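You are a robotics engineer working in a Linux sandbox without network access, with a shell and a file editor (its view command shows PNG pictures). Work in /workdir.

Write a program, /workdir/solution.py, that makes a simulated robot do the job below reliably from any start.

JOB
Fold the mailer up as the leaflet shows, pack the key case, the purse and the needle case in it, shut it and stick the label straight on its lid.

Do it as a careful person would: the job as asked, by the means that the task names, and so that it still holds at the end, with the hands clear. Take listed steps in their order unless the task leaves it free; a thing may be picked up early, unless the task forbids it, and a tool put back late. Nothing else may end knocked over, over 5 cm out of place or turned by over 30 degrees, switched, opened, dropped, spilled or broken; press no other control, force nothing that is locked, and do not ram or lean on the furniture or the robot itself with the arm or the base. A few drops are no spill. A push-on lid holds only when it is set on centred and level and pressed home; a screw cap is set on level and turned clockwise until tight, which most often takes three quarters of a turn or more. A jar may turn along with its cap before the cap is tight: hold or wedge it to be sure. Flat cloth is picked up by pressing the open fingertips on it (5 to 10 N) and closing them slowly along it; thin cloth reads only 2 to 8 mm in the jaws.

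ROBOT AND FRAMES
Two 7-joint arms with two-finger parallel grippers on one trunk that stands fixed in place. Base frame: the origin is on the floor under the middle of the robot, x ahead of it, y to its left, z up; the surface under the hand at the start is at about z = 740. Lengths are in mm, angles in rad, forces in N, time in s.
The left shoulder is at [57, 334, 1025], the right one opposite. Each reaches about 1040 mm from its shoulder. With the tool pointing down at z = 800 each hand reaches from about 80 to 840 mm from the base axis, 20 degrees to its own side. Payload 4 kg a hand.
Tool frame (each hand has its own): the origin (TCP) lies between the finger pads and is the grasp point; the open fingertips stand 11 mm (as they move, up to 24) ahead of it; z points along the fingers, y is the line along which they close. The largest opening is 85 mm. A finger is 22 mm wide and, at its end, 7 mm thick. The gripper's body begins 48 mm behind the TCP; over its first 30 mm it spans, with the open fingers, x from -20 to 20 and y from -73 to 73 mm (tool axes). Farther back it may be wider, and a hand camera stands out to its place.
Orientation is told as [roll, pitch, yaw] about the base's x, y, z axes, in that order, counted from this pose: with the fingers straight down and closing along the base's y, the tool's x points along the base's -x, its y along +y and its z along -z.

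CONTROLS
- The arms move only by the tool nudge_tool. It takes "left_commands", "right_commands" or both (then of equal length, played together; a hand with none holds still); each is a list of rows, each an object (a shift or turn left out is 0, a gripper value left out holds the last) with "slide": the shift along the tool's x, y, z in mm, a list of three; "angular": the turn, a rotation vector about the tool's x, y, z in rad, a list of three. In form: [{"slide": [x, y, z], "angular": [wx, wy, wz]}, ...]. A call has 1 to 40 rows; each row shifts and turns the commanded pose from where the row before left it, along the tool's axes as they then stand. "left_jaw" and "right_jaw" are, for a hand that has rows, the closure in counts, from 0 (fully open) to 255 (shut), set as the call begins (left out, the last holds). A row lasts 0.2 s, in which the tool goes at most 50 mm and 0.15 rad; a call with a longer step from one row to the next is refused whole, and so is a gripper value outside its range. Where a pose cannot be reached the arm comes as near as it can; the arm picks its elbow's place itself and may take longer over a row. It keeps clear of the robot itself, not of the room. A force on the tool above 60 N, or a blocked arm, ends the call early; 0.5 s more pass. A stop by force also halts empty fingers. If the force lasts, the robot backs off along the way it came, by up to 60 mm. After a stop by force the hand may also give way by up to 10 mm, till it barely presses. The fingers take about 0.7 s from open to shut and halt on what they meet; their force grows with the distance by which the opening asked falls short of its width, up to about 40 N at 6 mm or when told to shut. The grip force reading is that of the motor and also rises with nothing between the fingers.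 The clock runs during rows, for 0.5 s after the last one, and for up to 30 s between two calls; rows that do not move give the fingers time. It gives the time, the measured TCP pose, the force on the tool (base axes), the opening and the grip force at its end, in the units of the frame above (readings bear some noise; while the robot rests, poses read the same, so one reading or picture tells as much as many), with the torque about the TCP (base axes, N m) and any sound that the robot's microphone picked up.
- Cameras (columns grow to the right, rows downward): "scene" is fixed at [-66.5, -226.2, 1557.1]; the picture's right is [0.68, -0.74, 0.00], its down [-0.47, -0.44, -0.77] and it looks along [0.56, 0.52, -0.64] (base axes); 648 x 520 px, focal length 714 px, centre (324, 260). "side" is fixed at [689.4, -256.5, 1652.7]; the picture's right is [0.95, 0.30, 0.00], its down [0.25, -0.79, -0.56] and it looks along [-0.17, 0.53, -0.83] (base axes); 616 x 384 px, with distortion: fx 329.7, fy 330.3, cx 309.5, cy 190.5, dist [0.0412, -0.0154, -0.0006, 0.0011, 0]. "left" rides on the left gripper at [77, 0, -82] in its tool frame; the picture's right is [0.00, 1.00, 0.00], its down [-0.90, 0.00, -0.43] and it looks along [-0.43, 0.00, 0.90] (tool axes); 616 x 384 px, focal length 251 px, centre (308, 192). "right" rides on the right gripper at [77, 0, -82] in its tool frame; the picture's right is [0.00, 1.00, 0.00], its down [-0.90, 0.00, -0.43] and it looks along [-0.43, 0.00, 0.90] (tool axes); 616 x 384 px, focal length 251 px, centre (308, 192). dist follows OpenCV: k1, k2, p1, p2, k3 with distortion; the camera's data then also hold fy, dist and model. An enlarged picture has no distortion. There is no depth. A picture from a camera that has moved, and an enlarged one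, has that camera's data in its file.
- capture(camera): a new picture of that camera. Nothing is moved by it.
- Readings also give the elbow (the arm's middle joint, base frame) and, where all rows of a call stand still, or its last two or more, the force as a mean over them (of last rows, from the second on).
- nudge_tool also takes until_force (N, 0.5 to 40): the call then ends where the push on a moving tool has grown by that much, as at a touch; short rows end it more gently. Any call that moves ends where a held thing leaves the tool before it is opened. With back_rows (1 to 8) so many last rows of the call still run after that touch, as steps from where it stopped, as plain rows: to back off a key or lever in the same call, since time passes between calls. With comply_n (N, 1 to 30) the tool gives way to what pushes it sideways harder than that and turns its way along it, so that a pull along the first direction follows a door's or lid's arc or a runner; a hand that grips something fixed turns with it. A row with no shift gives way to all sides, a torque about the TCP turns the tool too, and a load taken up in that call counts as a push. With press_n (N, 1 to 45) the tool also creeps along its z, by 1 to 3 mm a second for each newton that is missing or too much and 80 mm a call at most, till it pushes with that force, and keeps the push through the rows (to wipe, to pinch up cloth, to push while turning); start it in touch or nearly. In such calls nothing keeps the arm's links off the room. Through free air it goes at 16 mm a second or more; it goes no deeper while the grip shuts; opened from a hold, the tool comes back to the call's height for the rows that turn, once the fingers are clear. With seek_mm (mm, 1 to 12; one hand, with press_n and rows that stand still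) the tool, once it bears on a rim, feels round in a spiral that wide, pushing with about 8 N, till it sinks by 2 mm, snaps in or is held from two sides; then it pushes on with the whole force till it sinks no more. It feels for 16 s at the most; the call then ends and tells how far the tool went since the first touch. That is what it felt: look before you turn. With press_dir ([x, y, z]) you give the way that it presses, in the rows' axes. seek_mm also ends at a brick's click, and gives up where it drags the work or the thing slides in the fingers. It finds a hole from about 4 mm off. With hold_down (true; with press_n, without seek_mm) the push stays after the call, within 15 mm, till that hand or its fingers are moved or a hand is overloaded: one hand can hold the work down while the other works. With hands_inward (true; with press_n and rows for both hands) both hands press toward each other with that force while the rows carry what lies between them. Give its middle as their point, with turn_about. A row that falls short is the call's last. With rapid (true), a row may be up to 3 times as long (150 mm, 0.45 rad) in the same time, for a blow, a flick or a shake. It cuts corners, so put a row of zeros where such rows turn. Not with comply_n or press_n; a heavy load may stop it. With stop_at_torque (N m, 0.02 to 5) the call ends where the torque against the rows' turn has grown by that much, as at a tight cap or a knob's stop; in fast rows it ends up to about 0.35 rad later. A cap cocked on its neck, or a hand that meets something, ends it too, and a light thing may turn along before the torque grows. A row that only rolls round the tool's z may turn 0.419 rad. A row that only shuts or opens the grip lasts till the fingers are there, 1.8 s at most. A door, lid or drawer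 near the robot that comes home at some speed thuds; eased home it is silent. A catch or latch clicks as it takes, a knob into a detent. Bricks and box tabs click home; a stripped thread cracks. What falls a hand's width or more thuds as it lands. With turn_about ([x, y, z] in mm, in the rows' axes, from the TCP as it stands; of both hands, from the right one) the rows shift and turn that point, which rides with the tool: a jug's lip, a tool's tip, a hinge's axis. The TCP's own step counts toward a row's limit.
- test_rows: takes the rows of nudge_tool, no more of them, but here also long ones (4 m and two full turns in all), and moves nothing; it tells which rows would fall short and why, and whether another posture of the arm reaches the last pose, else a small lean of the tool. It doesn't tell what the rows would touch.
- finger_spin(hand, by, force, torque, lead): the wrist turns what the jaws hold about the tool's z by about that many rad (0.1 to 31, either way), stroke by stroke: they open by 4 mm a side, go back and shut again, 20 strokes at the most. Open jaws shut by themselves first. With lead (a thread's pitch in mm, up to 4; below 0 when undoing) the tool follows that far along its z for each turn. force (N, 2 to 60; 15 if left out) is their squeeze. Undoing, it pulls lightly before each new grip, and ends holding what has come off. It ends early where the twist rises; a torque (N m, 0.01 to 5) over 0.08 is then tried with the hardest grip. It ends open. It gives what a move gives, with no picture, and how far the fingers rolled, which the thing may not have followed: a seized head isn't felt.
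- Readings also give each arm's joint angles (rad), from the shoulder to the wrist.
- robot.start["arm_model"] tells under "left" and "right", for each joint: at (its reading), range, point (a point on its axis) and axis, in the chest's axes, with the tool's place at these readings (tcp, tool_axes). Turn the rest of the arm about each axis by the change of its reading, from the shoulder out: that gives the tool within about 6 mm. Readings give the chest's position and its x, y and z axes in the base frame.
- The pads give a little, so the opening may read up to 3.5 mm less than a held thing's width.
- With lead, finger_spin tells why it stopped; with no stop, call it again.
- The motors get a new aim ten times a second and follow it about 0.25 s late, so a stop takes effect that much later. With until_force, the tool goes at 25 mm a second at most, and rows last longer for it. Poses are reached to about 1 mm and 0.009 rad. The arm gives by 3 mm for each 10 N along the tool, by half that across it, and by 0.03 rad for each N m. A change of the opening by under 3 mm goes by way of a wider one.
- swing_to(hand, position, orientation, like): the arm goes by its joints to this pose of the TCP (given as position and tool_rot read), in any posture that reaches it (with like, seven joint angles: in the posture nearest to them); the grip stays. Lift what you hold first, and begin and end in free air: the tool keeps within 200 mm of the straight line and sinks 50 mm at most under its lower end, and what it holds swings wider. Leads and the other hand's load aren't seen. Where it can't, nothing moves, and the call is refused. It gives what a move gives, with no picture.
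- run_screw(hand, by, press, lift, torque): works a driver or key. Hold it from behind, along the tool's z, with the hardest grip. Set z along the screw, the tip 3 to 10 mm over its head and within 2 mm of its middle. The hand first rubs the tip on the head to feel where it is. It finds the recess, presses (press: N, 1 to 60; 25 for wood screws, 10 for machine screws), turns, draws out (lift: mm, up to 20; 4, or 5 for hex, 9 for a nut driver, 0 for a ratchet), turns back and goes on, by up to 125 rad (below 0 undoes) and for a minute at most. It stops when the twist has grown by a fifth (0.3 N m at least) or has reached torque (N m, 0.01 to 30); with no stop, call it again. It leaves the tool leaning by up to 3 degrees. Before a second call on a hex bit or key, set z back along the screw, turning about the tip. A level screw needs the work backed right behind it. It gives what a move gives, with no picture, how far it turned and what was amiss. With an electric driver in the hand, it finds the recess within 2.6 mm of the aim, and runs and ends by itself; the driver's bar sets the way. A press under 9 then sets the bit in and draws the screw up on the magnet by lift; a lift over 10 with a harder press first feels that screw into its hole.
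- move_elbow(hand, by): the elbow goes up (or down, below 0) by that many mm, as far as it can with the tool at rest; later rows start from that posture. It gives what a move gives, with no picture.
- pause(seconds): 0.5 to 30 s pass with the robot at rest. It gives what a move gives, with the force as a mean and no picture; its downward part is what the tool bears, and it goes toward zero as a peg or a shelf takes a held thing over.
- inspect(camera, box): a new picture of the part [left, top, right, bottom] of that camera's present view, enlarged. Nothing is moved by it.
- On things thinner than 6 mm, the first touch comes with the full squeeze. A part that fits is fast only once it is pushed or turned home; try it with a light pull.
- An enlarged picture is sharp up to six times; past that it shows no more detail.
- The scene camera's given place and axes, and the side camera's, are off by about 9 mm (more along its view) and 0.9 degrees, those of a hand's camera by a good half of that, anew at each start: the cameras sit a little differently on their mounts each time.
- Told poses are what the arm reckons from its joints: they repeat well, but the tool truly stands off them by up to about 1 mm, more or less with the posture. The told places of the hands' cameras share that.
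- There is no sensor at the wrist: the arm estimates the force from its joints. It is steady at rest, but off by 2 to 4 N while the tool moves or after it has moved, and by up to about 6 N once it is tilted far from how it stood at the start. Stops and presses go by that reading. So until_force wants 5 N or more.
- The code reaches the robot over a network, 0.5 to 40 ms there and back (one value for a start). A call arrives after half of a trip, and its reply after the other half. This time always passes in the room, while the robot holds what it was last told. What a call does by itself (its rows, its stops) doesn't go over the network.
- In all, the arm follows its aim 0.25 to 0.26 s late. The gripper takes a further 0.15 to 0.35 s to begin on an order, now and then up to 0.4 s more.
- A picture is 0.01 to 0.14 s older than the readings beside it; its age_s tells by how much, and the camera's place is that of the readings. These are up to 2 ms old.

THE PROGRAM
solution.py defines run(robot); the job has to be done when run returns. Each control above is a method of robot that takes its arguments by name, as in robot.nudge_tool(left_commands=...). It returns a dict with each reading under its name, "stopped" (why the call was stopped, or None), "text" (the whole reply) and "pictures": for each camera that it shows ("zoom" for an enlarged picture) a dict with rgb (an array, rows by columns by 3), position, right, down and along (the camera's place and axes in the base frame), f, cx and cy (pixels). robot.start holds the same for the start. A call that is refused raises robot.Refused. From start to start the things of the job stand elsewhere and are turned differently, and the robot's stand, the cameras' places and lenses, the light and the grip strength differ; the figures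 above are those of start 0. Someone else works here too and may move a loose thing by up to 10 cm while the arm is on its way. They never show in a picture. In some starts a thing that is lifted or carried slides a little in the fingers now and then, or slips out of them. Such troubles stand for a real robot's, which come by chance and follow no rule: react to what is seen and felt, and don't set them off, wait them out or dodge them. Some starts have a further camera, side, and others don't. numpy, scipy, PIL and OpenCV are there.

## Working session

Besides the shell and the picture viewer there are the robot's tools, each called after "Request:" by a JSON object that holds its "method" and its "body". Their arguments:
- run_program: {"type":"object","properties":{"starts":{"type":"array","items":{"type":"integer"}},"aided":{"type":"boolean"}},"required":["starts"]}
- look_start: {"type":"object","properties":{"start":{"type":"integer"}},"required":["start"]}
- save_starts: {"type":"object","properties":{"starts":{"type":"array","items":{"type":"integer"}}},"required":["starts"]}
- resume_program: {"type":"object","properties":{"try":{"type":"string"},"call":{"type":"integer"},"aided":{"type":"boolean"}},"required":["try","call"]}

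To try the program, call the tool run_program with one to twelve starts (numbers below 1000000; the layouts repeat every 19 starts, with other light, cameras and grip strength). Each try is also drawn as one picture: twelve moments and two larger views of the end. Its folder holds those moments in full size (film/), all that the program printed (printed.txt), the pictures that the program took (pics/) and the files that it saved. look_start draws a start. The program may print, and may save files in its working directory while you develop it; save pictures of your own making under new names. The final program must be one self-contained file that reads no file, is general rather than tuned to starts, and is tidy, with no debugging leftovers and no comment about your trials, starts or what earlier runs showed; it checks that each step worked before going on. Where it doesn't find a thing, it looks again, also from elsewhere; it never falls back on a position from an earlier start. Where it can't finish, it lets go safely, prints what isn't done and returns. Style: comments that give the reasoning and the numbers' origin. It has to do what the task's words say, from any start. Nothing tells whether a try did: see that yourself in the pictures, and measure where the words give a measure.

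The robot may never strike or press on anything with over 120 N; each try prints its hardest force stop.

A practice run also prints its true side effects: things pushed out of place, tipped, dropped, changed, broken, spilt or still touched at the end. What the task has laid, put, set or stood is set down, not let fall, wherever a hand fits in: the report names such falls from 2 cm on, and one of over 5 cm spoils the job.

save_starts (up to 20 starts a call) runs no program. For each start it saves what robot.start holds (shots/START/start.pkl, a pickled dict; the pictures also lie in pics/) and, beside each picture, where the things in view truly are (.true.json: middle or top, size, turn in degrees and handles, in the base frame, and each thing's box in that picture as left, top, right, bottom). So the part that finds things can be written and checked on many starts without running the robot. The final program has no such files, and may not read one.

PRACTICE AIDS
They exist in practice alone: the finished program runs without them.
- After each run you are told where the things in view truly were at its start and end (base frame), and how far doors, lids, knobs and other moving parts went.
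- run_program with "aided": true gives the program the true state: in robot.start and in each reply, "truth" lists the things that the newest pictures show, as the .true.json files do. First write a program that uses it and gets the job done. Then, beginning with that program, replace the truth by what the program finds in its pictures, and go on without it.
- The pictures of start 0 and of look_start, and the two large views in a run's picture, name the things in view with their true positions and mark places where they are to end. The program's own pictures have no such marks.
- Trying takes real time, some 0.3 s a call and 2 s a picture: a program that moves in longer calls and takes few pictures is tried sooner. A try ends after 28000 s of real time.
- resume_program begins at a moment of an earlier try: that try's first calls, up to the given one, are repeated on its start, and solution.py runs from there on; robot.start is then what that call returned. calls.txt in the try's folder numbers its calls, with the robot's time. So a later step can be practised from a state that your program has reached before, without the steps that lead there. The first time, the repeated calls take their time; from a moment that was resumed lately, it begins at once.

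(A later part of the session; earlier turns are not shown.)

```bash
cd /workdir && cat src/d_poses.py src/e_plan.py
```

```text
# ---------------------------------------------------------------------------- poses, in the mailer's frame

def on_panel(angles, name, u, v, face=-1):
    """A point of a panel's outer face (or its middle, with face 0), and the way into the box from it."""
    axes, shift = panel_frames(angles)[name]
    return axes @ vec(u, v, face * CARD / 2) + shift, axes[:, 2]


def above(pose, z):
    """The pose, raised if need be so that no corner of the fingertips is below z."""
    return raised(pose, max(0.0, z - pose[2] - (TIP_CORNERS @ axes_of(pose).T)[:, 2].min()))


def backed(pose, distance):
    return pose - np.r_[distance * axes_of(pose)[:, 2], 0, 0, 0]


def leaning(sideways, forward, spin=90):
    axes = turn([0, np.radians(sideways), 0]) @ turn([np.radians(forward), 0, 0]) @ axes_of(vec(0, 0, 0, 0, 0, spin))
    return pose_from(np.zeros(3), axes, spin)[3:]


def finger_at(point, opening, hold, toward):
    """The pose that has one open finger's tip at `point`: the one on the side `toward`."""
    axes = axes_of(np.r_[0, 0, 0, hold])
    side = np.sign(axes[:, 1] @ toward)
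    return np.r_[point - axes @ vec(0, side * opening / 2, -shortening(opening)), hold]


# Inside corners of the blank: before and behind each side wall, and beside the flap.
# A fingertip in each of two opposite ones holds it as in a cage, without squeezing it.
CAGES = [{hand: (s * 152.5, -63.5), OTHER[hand]: (-s * u, v)}
         for u, v in ((152.5, 63.5), (82.5, 249.6)) for s in (1, -1) for hand in HANDS]


def in_corner(corner, spin, play, z):
    half = np.abs(turn_z(spin)[:2, :2]) @ TIP_CORNERS[3, :2]
    return np.r_[corner + np.sign(corner) * (half + play), z, 0, 0, spin]


def round_side_crease(s, radius, angle):
    return vec(s * (98.2 + radius * cosd(angle)), 0, CARD / 2 + radius * sind(angle))


def hook_path(s, steps):
    """The lower finger of a hand that leans out 45 degrees, as a hook under a side strip."""
    return [finger_at(round_side_crease(s, *step), 70, leaning(s * 45, 0), (s, 0, 0)) for step in steps]


def roll_pose(s, curl, opening):
    """The inner finger bears on the inner wall, curled so far past upright; the outer one backs the outer wall."""
    lean = np.interp(curl, (45, 90, 120, 155), (50, 30, 15, 0))
    crease = vec(98.2 - 6.8 * sind(curl / 2), 70.6 + 6.8 * cosd(curl / 2)) + 1.5 * vec(cosd(curl), sind(curl))
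    u = 100.2 - opening * cosd(lean)
    z = crease[1] + (crease[0] - u) * cosd(curl) / sind(curl) if curl < 160 else 0
    return finger_at(vec(s * u, 0, max(z, 33)), opening, leaning(s * lean, np.interp(lean, (30, 50), (20, 8))), (-s, 0, 0))


def lid_angles(back, tilt, **more):
    """The creases with the lid tilted so far from upright toward the front."""
    return {'back': back, 'lid': 90 - back + tilt, **more}


def wing_pose(side, back, tilt, fold):
    """Pinching a wing over its upper edge, 42 mm from its crease, with the camera inward."""
    s, name = SIDE[side], side + ' wing'
    axes, shift = panel_frames(lid_angles(back, tilt, **{name: fold}))[name]
    x, z = axes @ vec(-s, 0, 0), axes @ vec(0, -1, 0)
    tip = axes @ vec(s * (87 + 42), 130.2 + 84, 0) + shift
    return pose_from(tip - TIP * z, np.stack([x, np.cross(z, x), z], 1), 90)


SPAN = 62      # the opening with which one finger bears on the flap and the other on the lid


def tuck_pose(back, tilt, fold):
    reach = np.interp(tilt + fold, (125, 162, 178), (48, 43, 31))
    point, _ = on_panel(lid_angles(back, tilt, flap=fold), 'flap', -15, 249.6 + reach)
    rise = (reach + CARD / 2 * np.tan(np.radians(fold / 2))) * sind(fold)
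    lean = max(0.0, np.degrees(np.arcsin(rise / SPAN)) + tilt - 90)
    point = point + vec(0, np.interp(tilt + fold, (80, 100), (6.5, 0)), 0)
    return finger_at(point, SPAN, (0, -lean, 180), (0, -1, 0))


def lid_pose(back, tilt, reach, lean):
    """The rear finger on the lid, so far from its crease."""
    return finger_at(on_panel(lid_angles(back, tilt), 'lid', -15, 130.2 + reach)[0], SPAN, (0, -lean, 180), (0, 1, 0))


PITCH = 20.0      # the hand comes down to the label at this angle, to pass over what stands before the feeder


def label_pose(roll, askew):
    """In the label's frame: its left front corner pinched, and bent up by `roll` a third of the way in.

    It only peels from the corner, so the 22 mm pads stay 6 mm inside the left third, also when they come askew.
    """
    axes = turn_z(askew) @ turn([np.radians(-2), 0, 0]) @ np.array([[-1., 0, 0], [0, 0, 1], [0, 1, 0]]).T
    tip = vec(-32.5 - 0.3 * max(askew, 0), -33, 0.8)
    return swung(pose_from(tip - TIP * axes[:, 2], axes, 180), vec(0, -15.3, 0.5), (-roll, 0, 0))


def astride(point, spin, lean):
    """The pose for taking an item, with the hand leaning along it, away from the camera's side."""
    return vec(*point[:2], TABLE + 2, -lean * cosd(spin), -lean * sind(spin), spin)


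def grips(item, lean):
    """The two ways round for the left hand to take an item, the easier first."""
    x, y, _ = SHOULDER['left'] - item.centre
    base = np.degrees(np.arctan2(y, x)) % 360
    # The last joint can't turn the camera past the arm's own base; the wrist is most at ease half stretched.
    spins = base - 180 + wrap(item.yaw + vec(0, 180) - base + 180)
    return sorted((astride(item.centre, spin, lean) for spin in spins),
                  key=lambda pose: (abs(stretch('left', pose) - 487) + 100 * strain('left', pose, raised(pose, 100))
                                    + 8 * max(0, abs(pose[5] - base + 180) - 140)))


# ---------------------------------------------------------------------------- planning

def filling(*outlines):
    """Points 8 mm apart that fill the outlines."""
    cells = stamp(outlines, 0, 480, 8)
    v, u = (np.array(np.nonzero(cells)) - len(cells) // 2) * 8.0
    return np.c_[u, v, 0 * u]


# What the hands sweep round the mailer while they fold it, worked out from the poses below and the
# gripper's shape: LOW is under 30 mm (the items' height), MID under 85 (the feeder's), HIGH under 130.
FLAT = filling(*BLANK, rectangle(-215, 215, -90, 90))      # with the fingers that steer it
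LOW = filling(*BLANK, rectangle(-255, 255, -120, 118), rectangle(0, 328, -24, 24), rectangle(-22, 22, 0, 352))
MID = filling(rectangle(-320, 298, -200, 120), [(130, 120), (275, 120), (235, 192), (130, 192)],
              rectangle(0, 382, -24, 24), rectangle(-70, 82, 0, 358))
HIGH = filling(rectangle(-360, 402, -60, 100), rectangle(0, 322, -210, 212), rectangle(-22, 22, 0, 422))
# The same for the left wall, and for the folded box with a finger on its right wall.
LEFT_WALL = filling(rectangle(-328, 0, -24, 24), rectangle(-255, 0, -70, 70), rectangle(-170, 105, -130, 110))
BOX = filling(rectangle(-105, 115, -68, 68))


CAGE_TIPS = np.array([[in_corner(cage[hand], 0, 2, 0)[:3] for hand in HANDS] for cage in CAGES])
# The left hand's poses that come nearest to its reach: at the front wall, the flap and the back wall.
FAR_AND_NEAR = [(-25, -143, 0, 0, 0, 90), (0, 337, 53, 0, -5, 90), (30, 176, 40, 0, 26, 90)]


def distances(cells):
    """For each cell of the map, the mm to the nearest of the given ones; below 0 inside them."""
    cells = np.uint8(cells)
    return CELL * (cv2.distanceTransform(1 - cells, cv2.DIST_L2, 5) - cv2.distanceTransform(cells, cv2.DIST_L2, 5))


def gap(field, place, points):
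    """The least value of a map under points given in a place's frame."""
    cells = np.int32((place.point(points)[:, :2] - GRID[0, 0]) / CELL + 0.5)
    return field[np.clip(cells[:, 1], 0, len(field) - 1), np.clip(cells[:, 0], 0, field.shape[1] - 1)].min()


def crowding(field, place, points, margin=15):
    """A cost that is 0 with the margin kept, and 1 with 8 mm of it lost."""
    return excess(margin, gap(field, place, points), 8)


def item_fields(items):
    return {name: distances(covered(item, [item_outline(name)])) for name, item in items.items()}


class Room:
    """Chooses places and paths on the table that keep clear of what has to stay where it is."""

    def __init__(self, blocked, edge, label):
        self.edge, self.blocked = edge, blocked
        self.feeder = distances(covered(label, [FEEDER, LABEL]))
        self.others = distances(blocked)
        self.solid = np.minimum(self.feeder, self.others)

    def places(self, items):
        """Where to fold the mailer, where to pack it and where to shut it.

        The ranges are those in which the arms reach every pose. The heights of the other things
        are not known, so the higher a hand passes over one, the less that counts.
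        """
        fields = item_fields(items).values()
        nearest = np.clip(self.edge + 55, 435, 470)      # the bottom has to lie on the table

        def cost(place):
            x, y, _ = place.centre
            return (((x - 455) / 18) ** 2 + ((y - 275) / 45) ** 2 + ((place.yaw + 92) / 8) ** 2
                    + strain('left', *map(place.out, FAR_AND_NEAR))
                    + 2 * crowding(self.solid, place, LOW) + crowding(self.feeder, place, MID, 8)
                    + 0.1 * crowding(self.others, place, MID, 8) + 0.04 * crowding(self.others, place, HIGH, 8)
                    + 0.7 * sum(gap(field, place, LOW) < 20 for field in fields))
        folding = min((Place(x, y, yaw) for x in np.arange(nearest, max(466, nearest + 1), 6)
                       for y in range(225, 351, 6) for yaw in range(-106, -89, 4)), key=cost)
        wing = wing_pose('right', 84, -6, 96)
        packing = min((Place(x, y, yaw) for x in range(480, 521, 5) for y in range(200, 291, 5) for yaw in (-102, -98, -94, -90)),
                      key=lambda place: (np.sum((place.centre[:2] - (510, 235)) ** 2) / 30 ** 2 + ((place.yaw + 93) / 8) ** 2
                                         + strain('right', place.out(wing)) + crowding(self.solid, place, LEFT_WALL)
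                                         + crowding(self.others, place, HIGH[HIGH[:, 0] < 0])))
        # To lower the lid the hands lean toward the robot, which the elbows allow only 600 mm out.
        shutting = min((Place(600, y, packing.yaw) for y in range(200, 321, 5)),
                       key=lambda place: ((place.centre[1] - 235) / 40) ** 2 + crowding(self.solid, place, BOX, 25))
        return folding, packing, shutting

    def cage_costs(self, place):
        """For each cage, how badly it suits there: the fingers have to be on the table and within reach,
        and the hands more beside than behind each other, or the arms would meet."""
        tips = place.point(CAGE_TIPS)
        between = tips[:, 0] - tips[:, 1]
        stretches = np.linalg.norm(tips + vec(0, 0, WRIST + 50) - [SHOULDER[hand] for hand in HANDS], axis=-1)
        return ((stretch_cost(stretches) + excess(self.edge + 15, tips[..., 0], 8)).sum(1)
                + excess(0.6, between[:, 1] / np.linalg.norm(between, axis=1), 0.05))

    def drag_path(self, start, goal, items):
        """Places for the blank from start to goal: the cheapest chain of steps to either side of the straight way."""
        fields = item_fields(items).values()
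        angle = wrap(goal.yaw - start.yaw)
        count = 2 + int(max(abs(angle) / 5, np.linalg.norm(goal.centre - start.centre) / 20))
        asides = np.array([(x, y) for x in range(-96, 97, 16) for y in range(-96, 97, 16)])
        swerve = np.sum((asides[:, None] - asides) ** 2, -1) / 30 ** 2

        def cost(place):
            return (crowding(self.solid, place, FLAT[::3], 20) + excess(max(self.edge + 55, 340), place.centre[0], 8)
                    + 0.2 * sum(gap(field, place, FLAT[::3]) < 20 for field in fields))
        middle = len(asides) // 2
        totals, paths = np.where(asides.any(1), np.inf, 0), [[]] * len(asides)
        before = self.cage_costs(start)[None]
        for part in np.arange(1, count + 1) / count:
            centre = start.centre + part * (goal.centre - start.centre)
            places = [Place(*centre[:2] + aside, start.yaw + part * angle) for aside in asides]
            cages = np.array([self.cage_costs(place) for place in places])      # one has to serve for a whole step
            onward = totals + swerve + np.maximum(cages[:, None], before).min(-1)
            paths = [paths[k] + [place] for k, place in zip(onward.argmin(1), places)]
            totals, before = onward.min(1) + [cost(place) for place in places], cages
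        return paths[middle]

    def swept(self, sweeps):
        """The map of distances from sweeps, (place, points) each."""
        swept = np.zeros(self.blocked.shape, bool)
        for place, points in sweeps:
            cells = np.int32((place.point(points)[:, :2] - GRID[0, 0]) / CELL + 0.5)
            swept[tuple(np.clip(cells[:, ::-1], 0, np.array(swept.shape) - 1).T)] = True
        return distances(swept)

    def spot_for(self, name, items, swept):
        """A near place for an item that is clear of the sweeps and from which it is easy to take."""
        body = filling(item_outline(name))
        others = np.min([field for other, field in item_fields(items).items() if other != name], 0)
        # Beside it the open fingers need 25 mm, and the hand above them 70 from anything tall.
        return min((Place(x, y, 90) for x in np.arange(max(self.edge + 60, 380), 720, 15) for y in range(500, 780, 15)),
                   key=lambda spot: (np.sum((spot.centre - items[name].centre) ** 2) / 150 ** 2
                                     + crowding(swept, spot, body, 35) + crowding(others, spot, body, 40)
                                     + crowding(self.solid, spot, body, 70)
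                                     + strain('left', *(raised(astride(spot.centre, 90, lean), 60) for lean in (0, 25)))))

    def label_heading(self, label, mailer):
        """The angle to the label's side from which the right hand has the most room to take it."""
        box = distances(covered(mailer, [rectangle(-100, 100, -65, 65)]))
        fingers, arm = filling(rectangle(-25, 25, -150, 0)), filling(rectangle(-45, 45, -280, -150))

        def cost(askew):
            hand = Place(*label.point((-32, -33, 0))[:2], label.yaw + askew)
            # It comes most easily 15 degrees from the right, and at the lid its wrist must stay within reach.
            wrist = np.hypot(*(Place(*mailer.point((-12, -33, 0))[:2], mailer.yaw + askew).point((0, -290, 0))[:2]
                                 - SHOULDER['right'][:2]))
            return (((hand.yaw + 75) / 40) ** 2 + ((askew + mailer.yaw + 75) / 25) ** 2 + max(0, wrist - 675)
                    + crowding(np.minimum(box, self.others), hand, fingers) + 0.1 * crowding(self.others, hand, arm))
        return min(range(-20, 41, 5), key=cost)
```

```bash
cd /workdir && sed -n 1,400p src/f_job.py
```

```text
# ---------------------------------------------------------------------------- the job

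HOLD_IN = {'left': (-42, -5, 3, -15, 0, 180), 'right': (42, -5, 3, 15, 0, 0)}
CAMERA_FRONT = {'left': 258.0, 'right': 270.0}
LID_VIEW = (-150, -30, 240, -20, 0, 180)
SURVEY = [{'left': (400, 600, 1110, 0, 0, 180), 'right': (400, 30, 1110, 0, 0, 180)},
          {'left': (560, 520, 1110, -25, 0, 0), 'right': (560, -20, 1110, -25, 0, 0)}]
SURVEY_MORE = [{'left': (540, 560, 1090, 0, 0, 90), 'right': (480, -60, 1090, 0, 0, 90)},
               {'left': (450, 660, 1090, 0, 0, 0), 'right': (480, -100, 1090, 0, 0, -80)}]


class Job:
    def __init__(self, robot):
        self.arms = Arms(robot)
        self.cameras = {hand: Camera() for hand in HANDS}
        self.mailer = self.label = self.room = self.packing = self.shutting = None
        self.items = {}
        self.holder = None      # the hand that pins the mailer down, its opening and its force
        self.carried = None     # the item in the left hand

    # ------------------------------------------------------------ moving and looking

    def go(self, hand, path, opening=None, **options):
        self.both({hand: path}, jaws=None if opening is None else {hand: opening}, **options)

    def both(self, paths, **options):
        arms, hand = self.arms, self.holder and self.holder[0]
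        was = hand and arms.pose(hand)
        stopped = arms.move({hand: [self.mailer.out(p) for p in path] for hand, path in paths.items()}, **options)
        ahead = arms.ahead
        if stopped and f'({hand} hand)' in stopped:
            # An overload ends the holding hand's push: it takes hold again and the other one goes on.
            self.pin(*self.holder)
            stopped = arms.move(ahead, **options)
        elif stopped and 'short by' in stopped:
            for free in set(HANDS) - {hand}:
                arms.lift_elbow(free)
            stopped = arms.move(ahead, **options)
        if stopped:
            raise Failed('a move was stopped: ' + stopped[:90])
        if hand:      # if the holding hand gives way, the mailer goes with it
            self.mailer.centre[:2] += (arms.pose(hand) - was)[:2]

    def where(self, hand):
        return self.mailer.into(self.arms.pose(hand))

    def view(self, hand):
        self.arms.lift_elbow(hand)
        self.arms.wait(0.5)      # a picture is older than the camera's told place, so the arm has to rest
        picture = self.arms.note(self.arms.robot.capture(camera=hand))['pictures'][hand]
        return View(picture, self.cameras[hand], self.arms.width(hand))

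    def views(self, hand):
        return [self.view(one) for one in (HANDS if hand == 'both' else [hand])]

    def look(self, hand, place=2.0, **creases):
        fit_shifted(self.mailer, self.views(hand), {'place': place, **creases})

    def measure(self, hand, name, low, high, place=0.5, **creases):
        return fit_crease(self.mailer, self.views(hand), name, low, high, {'place': place, **creases})

    def pin(self, hand, opening, newtons):
        self.arms.aim[hand] = self.arms.pose(hand)
        self.arms.press(hand, newtons, hold_down=True, jaws={hand: opening})
        self.holder = hand, opening, newtons

    def hold(self, hand, pose, opening=0, newtons=32, over=130):
        self.go(hand, [raised(vec(*pose), over), raised(vec(*pose), 5)], opening)
        self.pin(hand, opening, newtons)

    def let_go(self, way_out=None):
        """The holding hand leans away from the other one, so it leaves along its own axis."""
        hand, self.holder = self.holder[0], None
        self.arms.aim[hand] = self.arms.pose(hand)
        clear = raised(self.where(hand), 25)      # the arm's give under the push takes up most of this
        self.go(hand, [clear], speed=60, wait=1)
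        self.go(hand, way_out or [raised(backed(clear, 50), max(0, 135 - backed(clear, 50)[2]))])

    def park(self, hand, spin=None):
        """Takes a hand out to its own side, where it is free to turn."""
        here = self.mailer.into(self.arms.aim[hand])
        place = vec(SIDE[hand] * 240, -10, 170, SIDE[hand] * 10, 0, here[5])
        self.go(hand, [raised(here, max(0, 130 - here[2])), place], speed=240)
        self.arms.unflip(hand)
        self.go(hand, [np.r_[place[:5], here[5] if spin is None else spin]], speed=240)
        self.arms.lift_elbow(hand)

    # ------------------------------------------------------------ finding things and making room

    def survey(self):
        """Finds everything from above, and from the blank's outline how the cameras sit on the hands."""
        views = []
        for attempt in attempts('not everything was found on the table'):
            if attempt != 1:
                views = []
            for poses in SURVEY_MORE if attempt == 1 else SURVEY:
                self.arms.go({hand: [vec(*pose)] for hand, pose in poses.items()}, speed=240, jaws=dict(left=0, right=0))
                views += [self.view(hand) for hand in HANDS]
            self.mailer = find_blank(views)
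            if self.mailer is None:
                continue
            fit_mailer(self.mailer, views, {'place': 20}, list(self.cameras.values()))
            self.items = {name: find_item(name, views) for name in ITEMS}
            self.label = find_label(views)
            if self.label and all(self.items.values()):
                break
        self.room = Room(*obstacles(views, self.mailer, self.items, self.label), self.label)

    def make_room(self):
        """Drags the blank to where both arms reach all of it, and first moves items that lie in the way."""
        m = self.mailer
        goal, self.packing, self.shutting = self.room.places(self.items)
        for attempt in attempts('the blank could not be brought to a clear place', 12):
            self.find_blank_again()
            off = np.linalg.norm(m.centre - goal.centre), abs(wrap(m.yaw - goal.yaw))
            arrived = off[0] < 5 + attempt / 2 and off[1] < 2.5 + attempt / 6
            path = [] if arrived else self.room.drag_path(m, goal, self.items)
            swept = self.room.swept([(place, FLAT) for place in [m] * (not arrived) + path]
                                    + [(goal, LOW), (self.packing, LEFT_WALL)])
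            in_the_way = [name for name, item in self.items.items() if gap(swept, item, filling(item_outline(name))) < 10]
            if in_the_way:
                self.move_item(in_the_way[0], swept)
            elif arrived:
                return self.calibrate()
            else:
                self.drag(path)

    def calibrate(self):
        """Close views from two sides tell a camera's shift from its tilt, which views from high above can't."""
        views = []
        for spin in (0, 180):
            self.both({hand: [(SIDE[hand] * 125, 0, 95, 0, 0, spin)] for hand in HANDS}, jaws=dict(left=85, right=85))
            views += self.views('both')
        fit_mailer(self.mailer, views, {'place': 5}, list(self.cameras.values()))

    def find_blank_again(self):
        m = self.mailer
        for lean, back in ((-25, 0), (0, 60)):
            self.arms.go({'left': [vec(min(m.centre[0] + 90 + back, 620), m.centre[1], TABLE + 270, lean, 0, 0)],
                          'right': [vec(450, -60, TABLE + 270, 0, 0, 0)]}, speed=240, jaws={'left': 0})
            found = find_blank([self.view('left')])
            if found:
                m.centre, m.yaw = found.centre, found.yaw
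                return
        raise Failed('the blank was lost from sight')

    def drag(self, path):
        """Steers the blank with a fingertip in each of two inside corners, as far as one pair of them serves."""
        m, arms = self.mailer, self.arms
        costs = np.array([self.room.cage_costs(place) for place in [m] + path])
        costs = np.maximum(costs[:-1], costs[1:])
        served = np.cumprod(costs <= costs.min(1, keepdims=True) + 1, axis=0).sum(0)
        cage, path = CAGES[served.argmax()], path[:served.max()]
        spin = -90 * round((m.yaw + path[-1].yaw) / 180)      # the cameras point about forward

        # Play and the arms' give swallow the last 3 mm, measured at the fingers.
        before, last = ([m] + path)[-2:]
        more = 3 / max(3, np.linalg.norm(last.centre - before.centre) + 3 * abs(last.yaw - before.yaw))
        beyond = Place(*(last.centre + more * (last.centre - before.centre))[:2], last.yaw + more * (last.yaw - before.yaw))

        def on(places, play, z):
            return {hand: [place.out(in_corner(cage[hand], spin, play, z)) for place in places] for hand in HANDS}
        arms.go(on([m], 10, 100), speed=240, jaws=dict(left=0, right=0))
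        arms.go(on([m], 10, 12))
        # The tips rest on the table with about 3 N; held clear of it they would ride up on the 3 mm board.
        arms.go(on([m], 10, -1.5), speed=30, loaded=True)
        arms.go(on([m] + path + [beyond], 1.2, -1.5), speed=70, loaded=True)
        arms.go(on(path[-1:], 8, 2), speed=40, loaded=True)
        arms.go(on(path[-1:], 8, 100))
        m.centre, m.yaw = path[-1].centre.copy(), path[-1].yaw

    # ------------------------------------------------------------ items

    def search(self, name):
        """Looks for an item from high above, from one place after another."""
        x, y = self.items[name].centre[:2]
        for x, y in ((np.clip(x, 450, 640), np.clip(y, 300, 640)), (480, 620), (640, 560), (520, 330)):
            here = self.arms.aim['left']
            self.arms.go({'left': [raised(here, max(0, TABLE + 130 - here[2])), vec(x, y, TABLE + 300, -25, 0, 0)]},
                         jaws={'left': 85})
            found = find_item(name, [self.view('left')], GRID[GRID[:, 0, 1] > 0])
            if found:
                self.items[name] = found
                return
        raise Failed(f'the {name} was not found')

    def pull_clear(self, name):
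        """The open hand needs 80 mm from the box and its wing; an item nearer than that is first dragged off."""
        m, item = self.mailer, self.items[name]
        place = m.local(item.centre)[:2]
        away = place - np.clip(place, (-130, -65), (100, 65))
        if not m.angles['left outer'] or np.hypot(*away) > 80:
            return False
        hold = (-15, 0, 180) if place[0] < -100 else (0, 15 * np.sign(place[1]), 90)
        top = np.r_[place, ITEMS[name][2], hold]
        self.go('left', [np.r_[-230, -10, 150, hold], raised(top, 110)], 0)
        self.arms.move({'left': [m.out(raised(top, -2))]}, speed=25, until_force=8)
        self.arms.press('left', 10, path=[self.arms.aim['left'], m.out(np.r_[-250, self.where('left')[1:]])], speed=50, wait=0)
        self.go('left', [raised(self.where('left'), 110)])
        self.search(name)
        return True

    def pick(self, name, leans):
        """Takes an item with the hand at the first of the leans that is in reach; gives that lean, or None."""
        arms, width = self.arms, ITEMS[name][1]
        for _ in attempts(f'the {name} could not be picked up', 7):
            was = self.items[name]
            if self.pull_clear(name):
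                continue
            rise = 60 if np.hypot(*(arms.aim['left'][:2] - was.centre[:2])) < 120 else 110
            lean, grip = next(((lean, grip) for lean in leans for grip in grips(was, lean)
                               if arms.reaches('left', [raised(grip, rise), grip])), (None, None))
            if lean is None:
                return None
            # The last look is from just above it, in case it has been moved meanwhile.
            arms.go({'left': [raised(grip, rise), raised(grip, 60)]}, jaws={'left': 85})
            item = find_item(name, [self.view('left')], grid_round(was.centre, 130, 1.5))
            if item is None:
                self.search(name)
                continue
            self.items[name] = item
            if np.hypot(*(item.centre - was.centre)[:2]) > 15 or abs(wrap(item.yaw - was.yaw, 180)) > 15:
                continue
            grip = astride(item.centre, grip[5] + wrap(item.yaw - grip[5], 180), lean)
            arms.go({'left': [raised(grip, 25)]}, jaws={'left': width + 20}, wait=1)
            if not arms.move({'left': [grip]}, speed=25, until_force=10):
                arms.go({'left': [grip]}, jaws={'left': width - 8}, wait=4)
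                self.carried = name
                arms.go({'left': [raised(grip, 30)]}, speed=80)
                if self.still_holding():
                    return lean
            arms.go({'left': [raised(arms.aim['left'], 40)]}, speed=80, jaws={'left': width + 20})

    def still_holding(self):
        # The pads give by up to 3.5 mm; with nothing between them the jaws go on to 8 mm under the width.
        if self.carried and abs(self.arms.width('left') - ITEMS[self.carried][1]) > 5:
            self.carried = None
        return self.carried is not None

    def set_down(self, pose):
        """Lowers the item until it bears on something, at most to `pose`, and opens."""
        arms, width = self.arms, ITEMS[self.carried][1]
        arms.move({'left': [pose]}, speed=20, until_force=6)
        arms.go({'left': [arms.pose('left')]}, jaws={'left': width + 14}, wait=3)
        self.carried = None

    def move_item(self, name, swept):
        """Lays an item down clear of the sweeps, turned as it will lie in the box."""
        arms, spot = self.arms, self.room.spot_for(name, self.items, swept)
        for _ in attempts(f'the {name} could not be moved out of the way'):
            lean = self.pick(name, (25, 0, -25))
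            if lean is None:
                raise Failed(f'the {name} is out of reach')
            here, there = arms.aim['left'], astride(spot.centre, 90, lean)
            # It turns upright: a leaning hand would circle round the forearm's line and flip the wrist.
            arms.go({'left': [raised(astride(pose, pose[5], 0), 50) for pose in (here, there)] + [raised(there, 40)]}, speed=150)
            if self.still_holding():
                break
            self.search(name)
        arms.go({'left': [raised(there, 10)]}, speed=80)
        self.set_down(raised(there, -4))
        arms.go({'left': [raised(there, 60), raised(astride(there, 90, 0), 130)]})
        arms.unflip('left')
        self.items[name] = spot

    def pack(self, name, level):
        """Lays an item in the middle of the box, on what is there; the open hand fits nowhere else."""
        m, hold = self.mailer, leaning(0, 25)      # away from the upright lid
        over, inside = np.r_[0, -6, 120, hold], grid_round(m.centre, 90, 1.5)
        for _ in attempts(f'the {name} could not be packed', 5):
            if self.pick(name, (25,)) is None:
                self.move_item(name, self.room.swept([(m, LEFT_WALL)]))
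                continue
            self.go('left', [raised(self.where('left'), 20), np.r_[-230, -20, 60, hold], np.r_[-170, -10, 120, hold]])
            if self.still_holding():
                self.go('left', [over], speed=150)
                # It is the item, not the hand, that has to come down in the middle, should it have slid.
                held = find_item(name, self.views('left'), inside, over[2] - 2)
                slid = np.clip(m.local(held.centre)[1] - over[1], -15, 15) if held else 0
                if self.still_holding():
                    way_in = [np.r_[0, 2 - slid, 72, hold], np.r_[0, 6 - slid, level + 22, hold]]
                    self.go('left', way_in, speed=120)
                    self.set_down(m.out(np.r_[0, 6 - slid, 2, hold]))
                    self.go('left', [way_in[0], over], speed=150)
            self.go('left', [np.r_[0, -10, 130, hold]], 85, wait=2)
            views = self.views('left')
            fit_shifted(m, views, {'place': 2, 'back': 2})
            self.go('left', [np.r_[-190, -10, 140, hold]])
            colour, _ = mosaic(views, lambda colours: is_item(name, colours), level + ITEMS[name][2], inside)
            if colour.sum() * 1.5 ** 2 > 0.3 * np.prod(ITEMS[name][:2]):
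                middle = np.average(inside.reshape(-1, 2), axis=0, weights=colour.ravel())
                if (np.abs(m.local(vec(*middle, 0))[:2]) < (75, 50)).all():
                    return
            self.search(name)

    def pack_all(self):
        self.park('left')
        self.go('left', [np.r_[-60, -20, 190, leaning(0, 20)]], 85)
        self.look('left', back=3, lid=2)
        self.go('left', [np.r_[-190, -10, 140, leaning(0, 25)]])
        level = 5.0
        for name, (_, _, height) in ITEMS.items():
            self.pack(name, level)
            level += height

    # ------------------------------------------------------------ folding

    def prise(self, hand, name, edge, inward, radius, hold, height=38):
        """Lifts a flat panel by friction: the fingers' side presses on its cut edge and rises round its crease."""
        m, arms = self.mailer, self.arms
        edge, inward = vec(*edge, 0), vec(*inward, 0)

        def at(z, bite):
            back = radius - np.sqrt(radius ** 2 - z ** 2)
            return touching(edge + (back + bite) * inward + vec(0, 0, z - 1), inward, hold, True)
        for attempt in attempts(f'the {name} panel would not lift', 4):
            self.go(hand, [raised(at(0, -7), 15), raised(at(0, -7), 4), at(0, -7)], speed=60, wait=2, loaded=True)
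            idle = arms.force(hand)
            bite = 7.0 + attempt      # the arm gives about 1 mm to the newton sideways
            self.go(hand, [at(0, bite)], speed=30, wait=2, loaded=True)
            for rise in (np.arange(1, 13), np.arange(14, height + 1, 2)):
                push = (idle - arms.force(hand)) @ m.way(inward)
                bite += np.clip((13 - push) * 0.6, -1, 4)
                self.go(hand, [at(z, bite) for z in rise], speed=30, loaded=True)
            self.go(hand, [at(height, -5), raised(at(0, -12), height + 15)], speed=60)
            if self.measure(hand, name, 0, 40, place=1.5) > 6:
                return

    def front_wall(self):
        hold, u = (0, 0, 90), -25

        def push(a):
            if a > 90:
                return touching(*on_panel({'front': a}, 'front', u, -61.4 - 57), hold)
            edge, _ = on_panel({'front': a}, 'front', u, -130.3)
            return touching(vec(u, edge[1] + 3, max(2, edge[2] - 20 + a / 12)), (0, 1, 0), hold)
        self.go('left', [(u - 60, -120, 200, *hold)], 0)
        self.hold('right', (0, 28, 7, 40, 0, 90))
        self.go('left', [(u, -130, 130, *hold)])
        self.look('left', place=4)
        for attempt in attempts('the front wall would not stay up'):
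            if self.mailer.angles['front'] < 45:
                self.prise('left', 'front', (u, -130.5), (0, 1), 69, hold)
            # A crease held for 8 s springs back to 0.65 of its fold beyond 12 degrees: 146 leaves 87.
            top = 146 + 4 * attempt
            self.go('left', [push(10) - vec(0, 14, 0, 0, 0, 0)])
            self.go('left', [push(a) for a in np.r_[np.arange(10, top - 3, 6), top]], speed=50, loaded=True)
            self.arms.wait(8)
            self.go('left', [push(a) for a in (120, 100, 85, 70, 60)], speed=100)
            self.go('left', [raised(self.where('left'), 100)])
            self.mailer.angles.update({'left front ear': -13, 'right front ear': -13})
            if self.measure('left', 'front', 0, 110, **{'left front ear': 6, 'right front ear': 6}) > 78:
                break
            self.go('left', [(u, -150, 100, *hold)])
        self.let_go()

    def raise_lid(self):
        """Pulls the back wall up by the flap: a push on the lid would bend the lid's crease instead."""
        m, arms = self.mailer, self.arms

        def hooked(fold, lead):
            v = 249.6 + 62 * cosd(fold) + 1.5 * sind(fold) - lead - 42.5
            return vec(0, v, max(6, 62 * sind(fold) - 14) - 11, 0, 0, 180)

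        def pull(a):
            return vec(0, 61.4 + 189 * cosd(a), 38 + 189 * sind(a), 0, -max(0, a - 90) / 2, 180)
        self.go('right', [(130, 60, 135, 25, -28, 90)])
        self.go('left', [(-40, -60, 130, 0, 0, 90), (-30, 200, 110, 0, 0, 90), (0, 290, 100, 0, -5, 90)], 0)
        self.hold('right', (0, 155, 7, 25, -28, 90), over=30)
        self.look('left', place=4)
        self.go('left', [(0, 325, 30, 0, -5, 90)])
        self.prise('left', 'flap', (0, 311.5), (0, -1), 62, (0, -5, 90))
        for _ in attempts('the flap was not caught'):
            self.go('left', [(0, 290, 70, 0, 0, 90), (0, 275, 70, 0, 0, 180)], 85)
            arms.lift_elbow('left')
            self.go('left', [raised(hooked(12, -8), 30), hooked(12, -8), hooked(12, 4)], speed=50, loaded=True)
            self.go('left', [hooked(fold, 4) for fold in range(12, 66, 5)], speed=25, loaded=True)
            self.go('left', [(0, 250, 38, 0, 0, 180)], 0, speed=45, wait=4, loaded=True)
            if arms.width('left') > 1.2:      # the board reads 2.7 mm
                break
            self.go('left', [(0, 275, 90, 0, 0, 180), (0, 290, 90, 0, -5, 90)])
            if self.measure('left', 'flap', 0, 70, place=2) < 10:
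                self.go('left', [(0, 325, 30, 0, -5, 90)], 0)
                self.prise('left', 'flap', (0, 311.5), (0, -1), 62, (0, -5, 90))
        self.let_go()
        self.park('right', 270)
        self.hold('right', (50, -20, 7, 45, -12, 270))
        self.go('left', [pull(a) for a in (*range(0, 101, 10), 108, 116)], speed=80, loaded=True)
        arms.wait(6)
        self.go('left', [pull(a) for a in (108, 100, 90, 80, 72)], speed=120, loaded=True)
        self.go('left', [pull(72)], 85, wait=3)
        self.go('left', [raised(pull(72), 40), (30, 255, 245, 0, -12, 90)])
        self.let_go()
        m.angles.update(lid=2, flap=10)
        if self.measure('left', 'back', 0, 90, place=2, lid=3, flap=5) < 40:
            raise Failed('the back wall did not come up')

    def back_wall(self):
```

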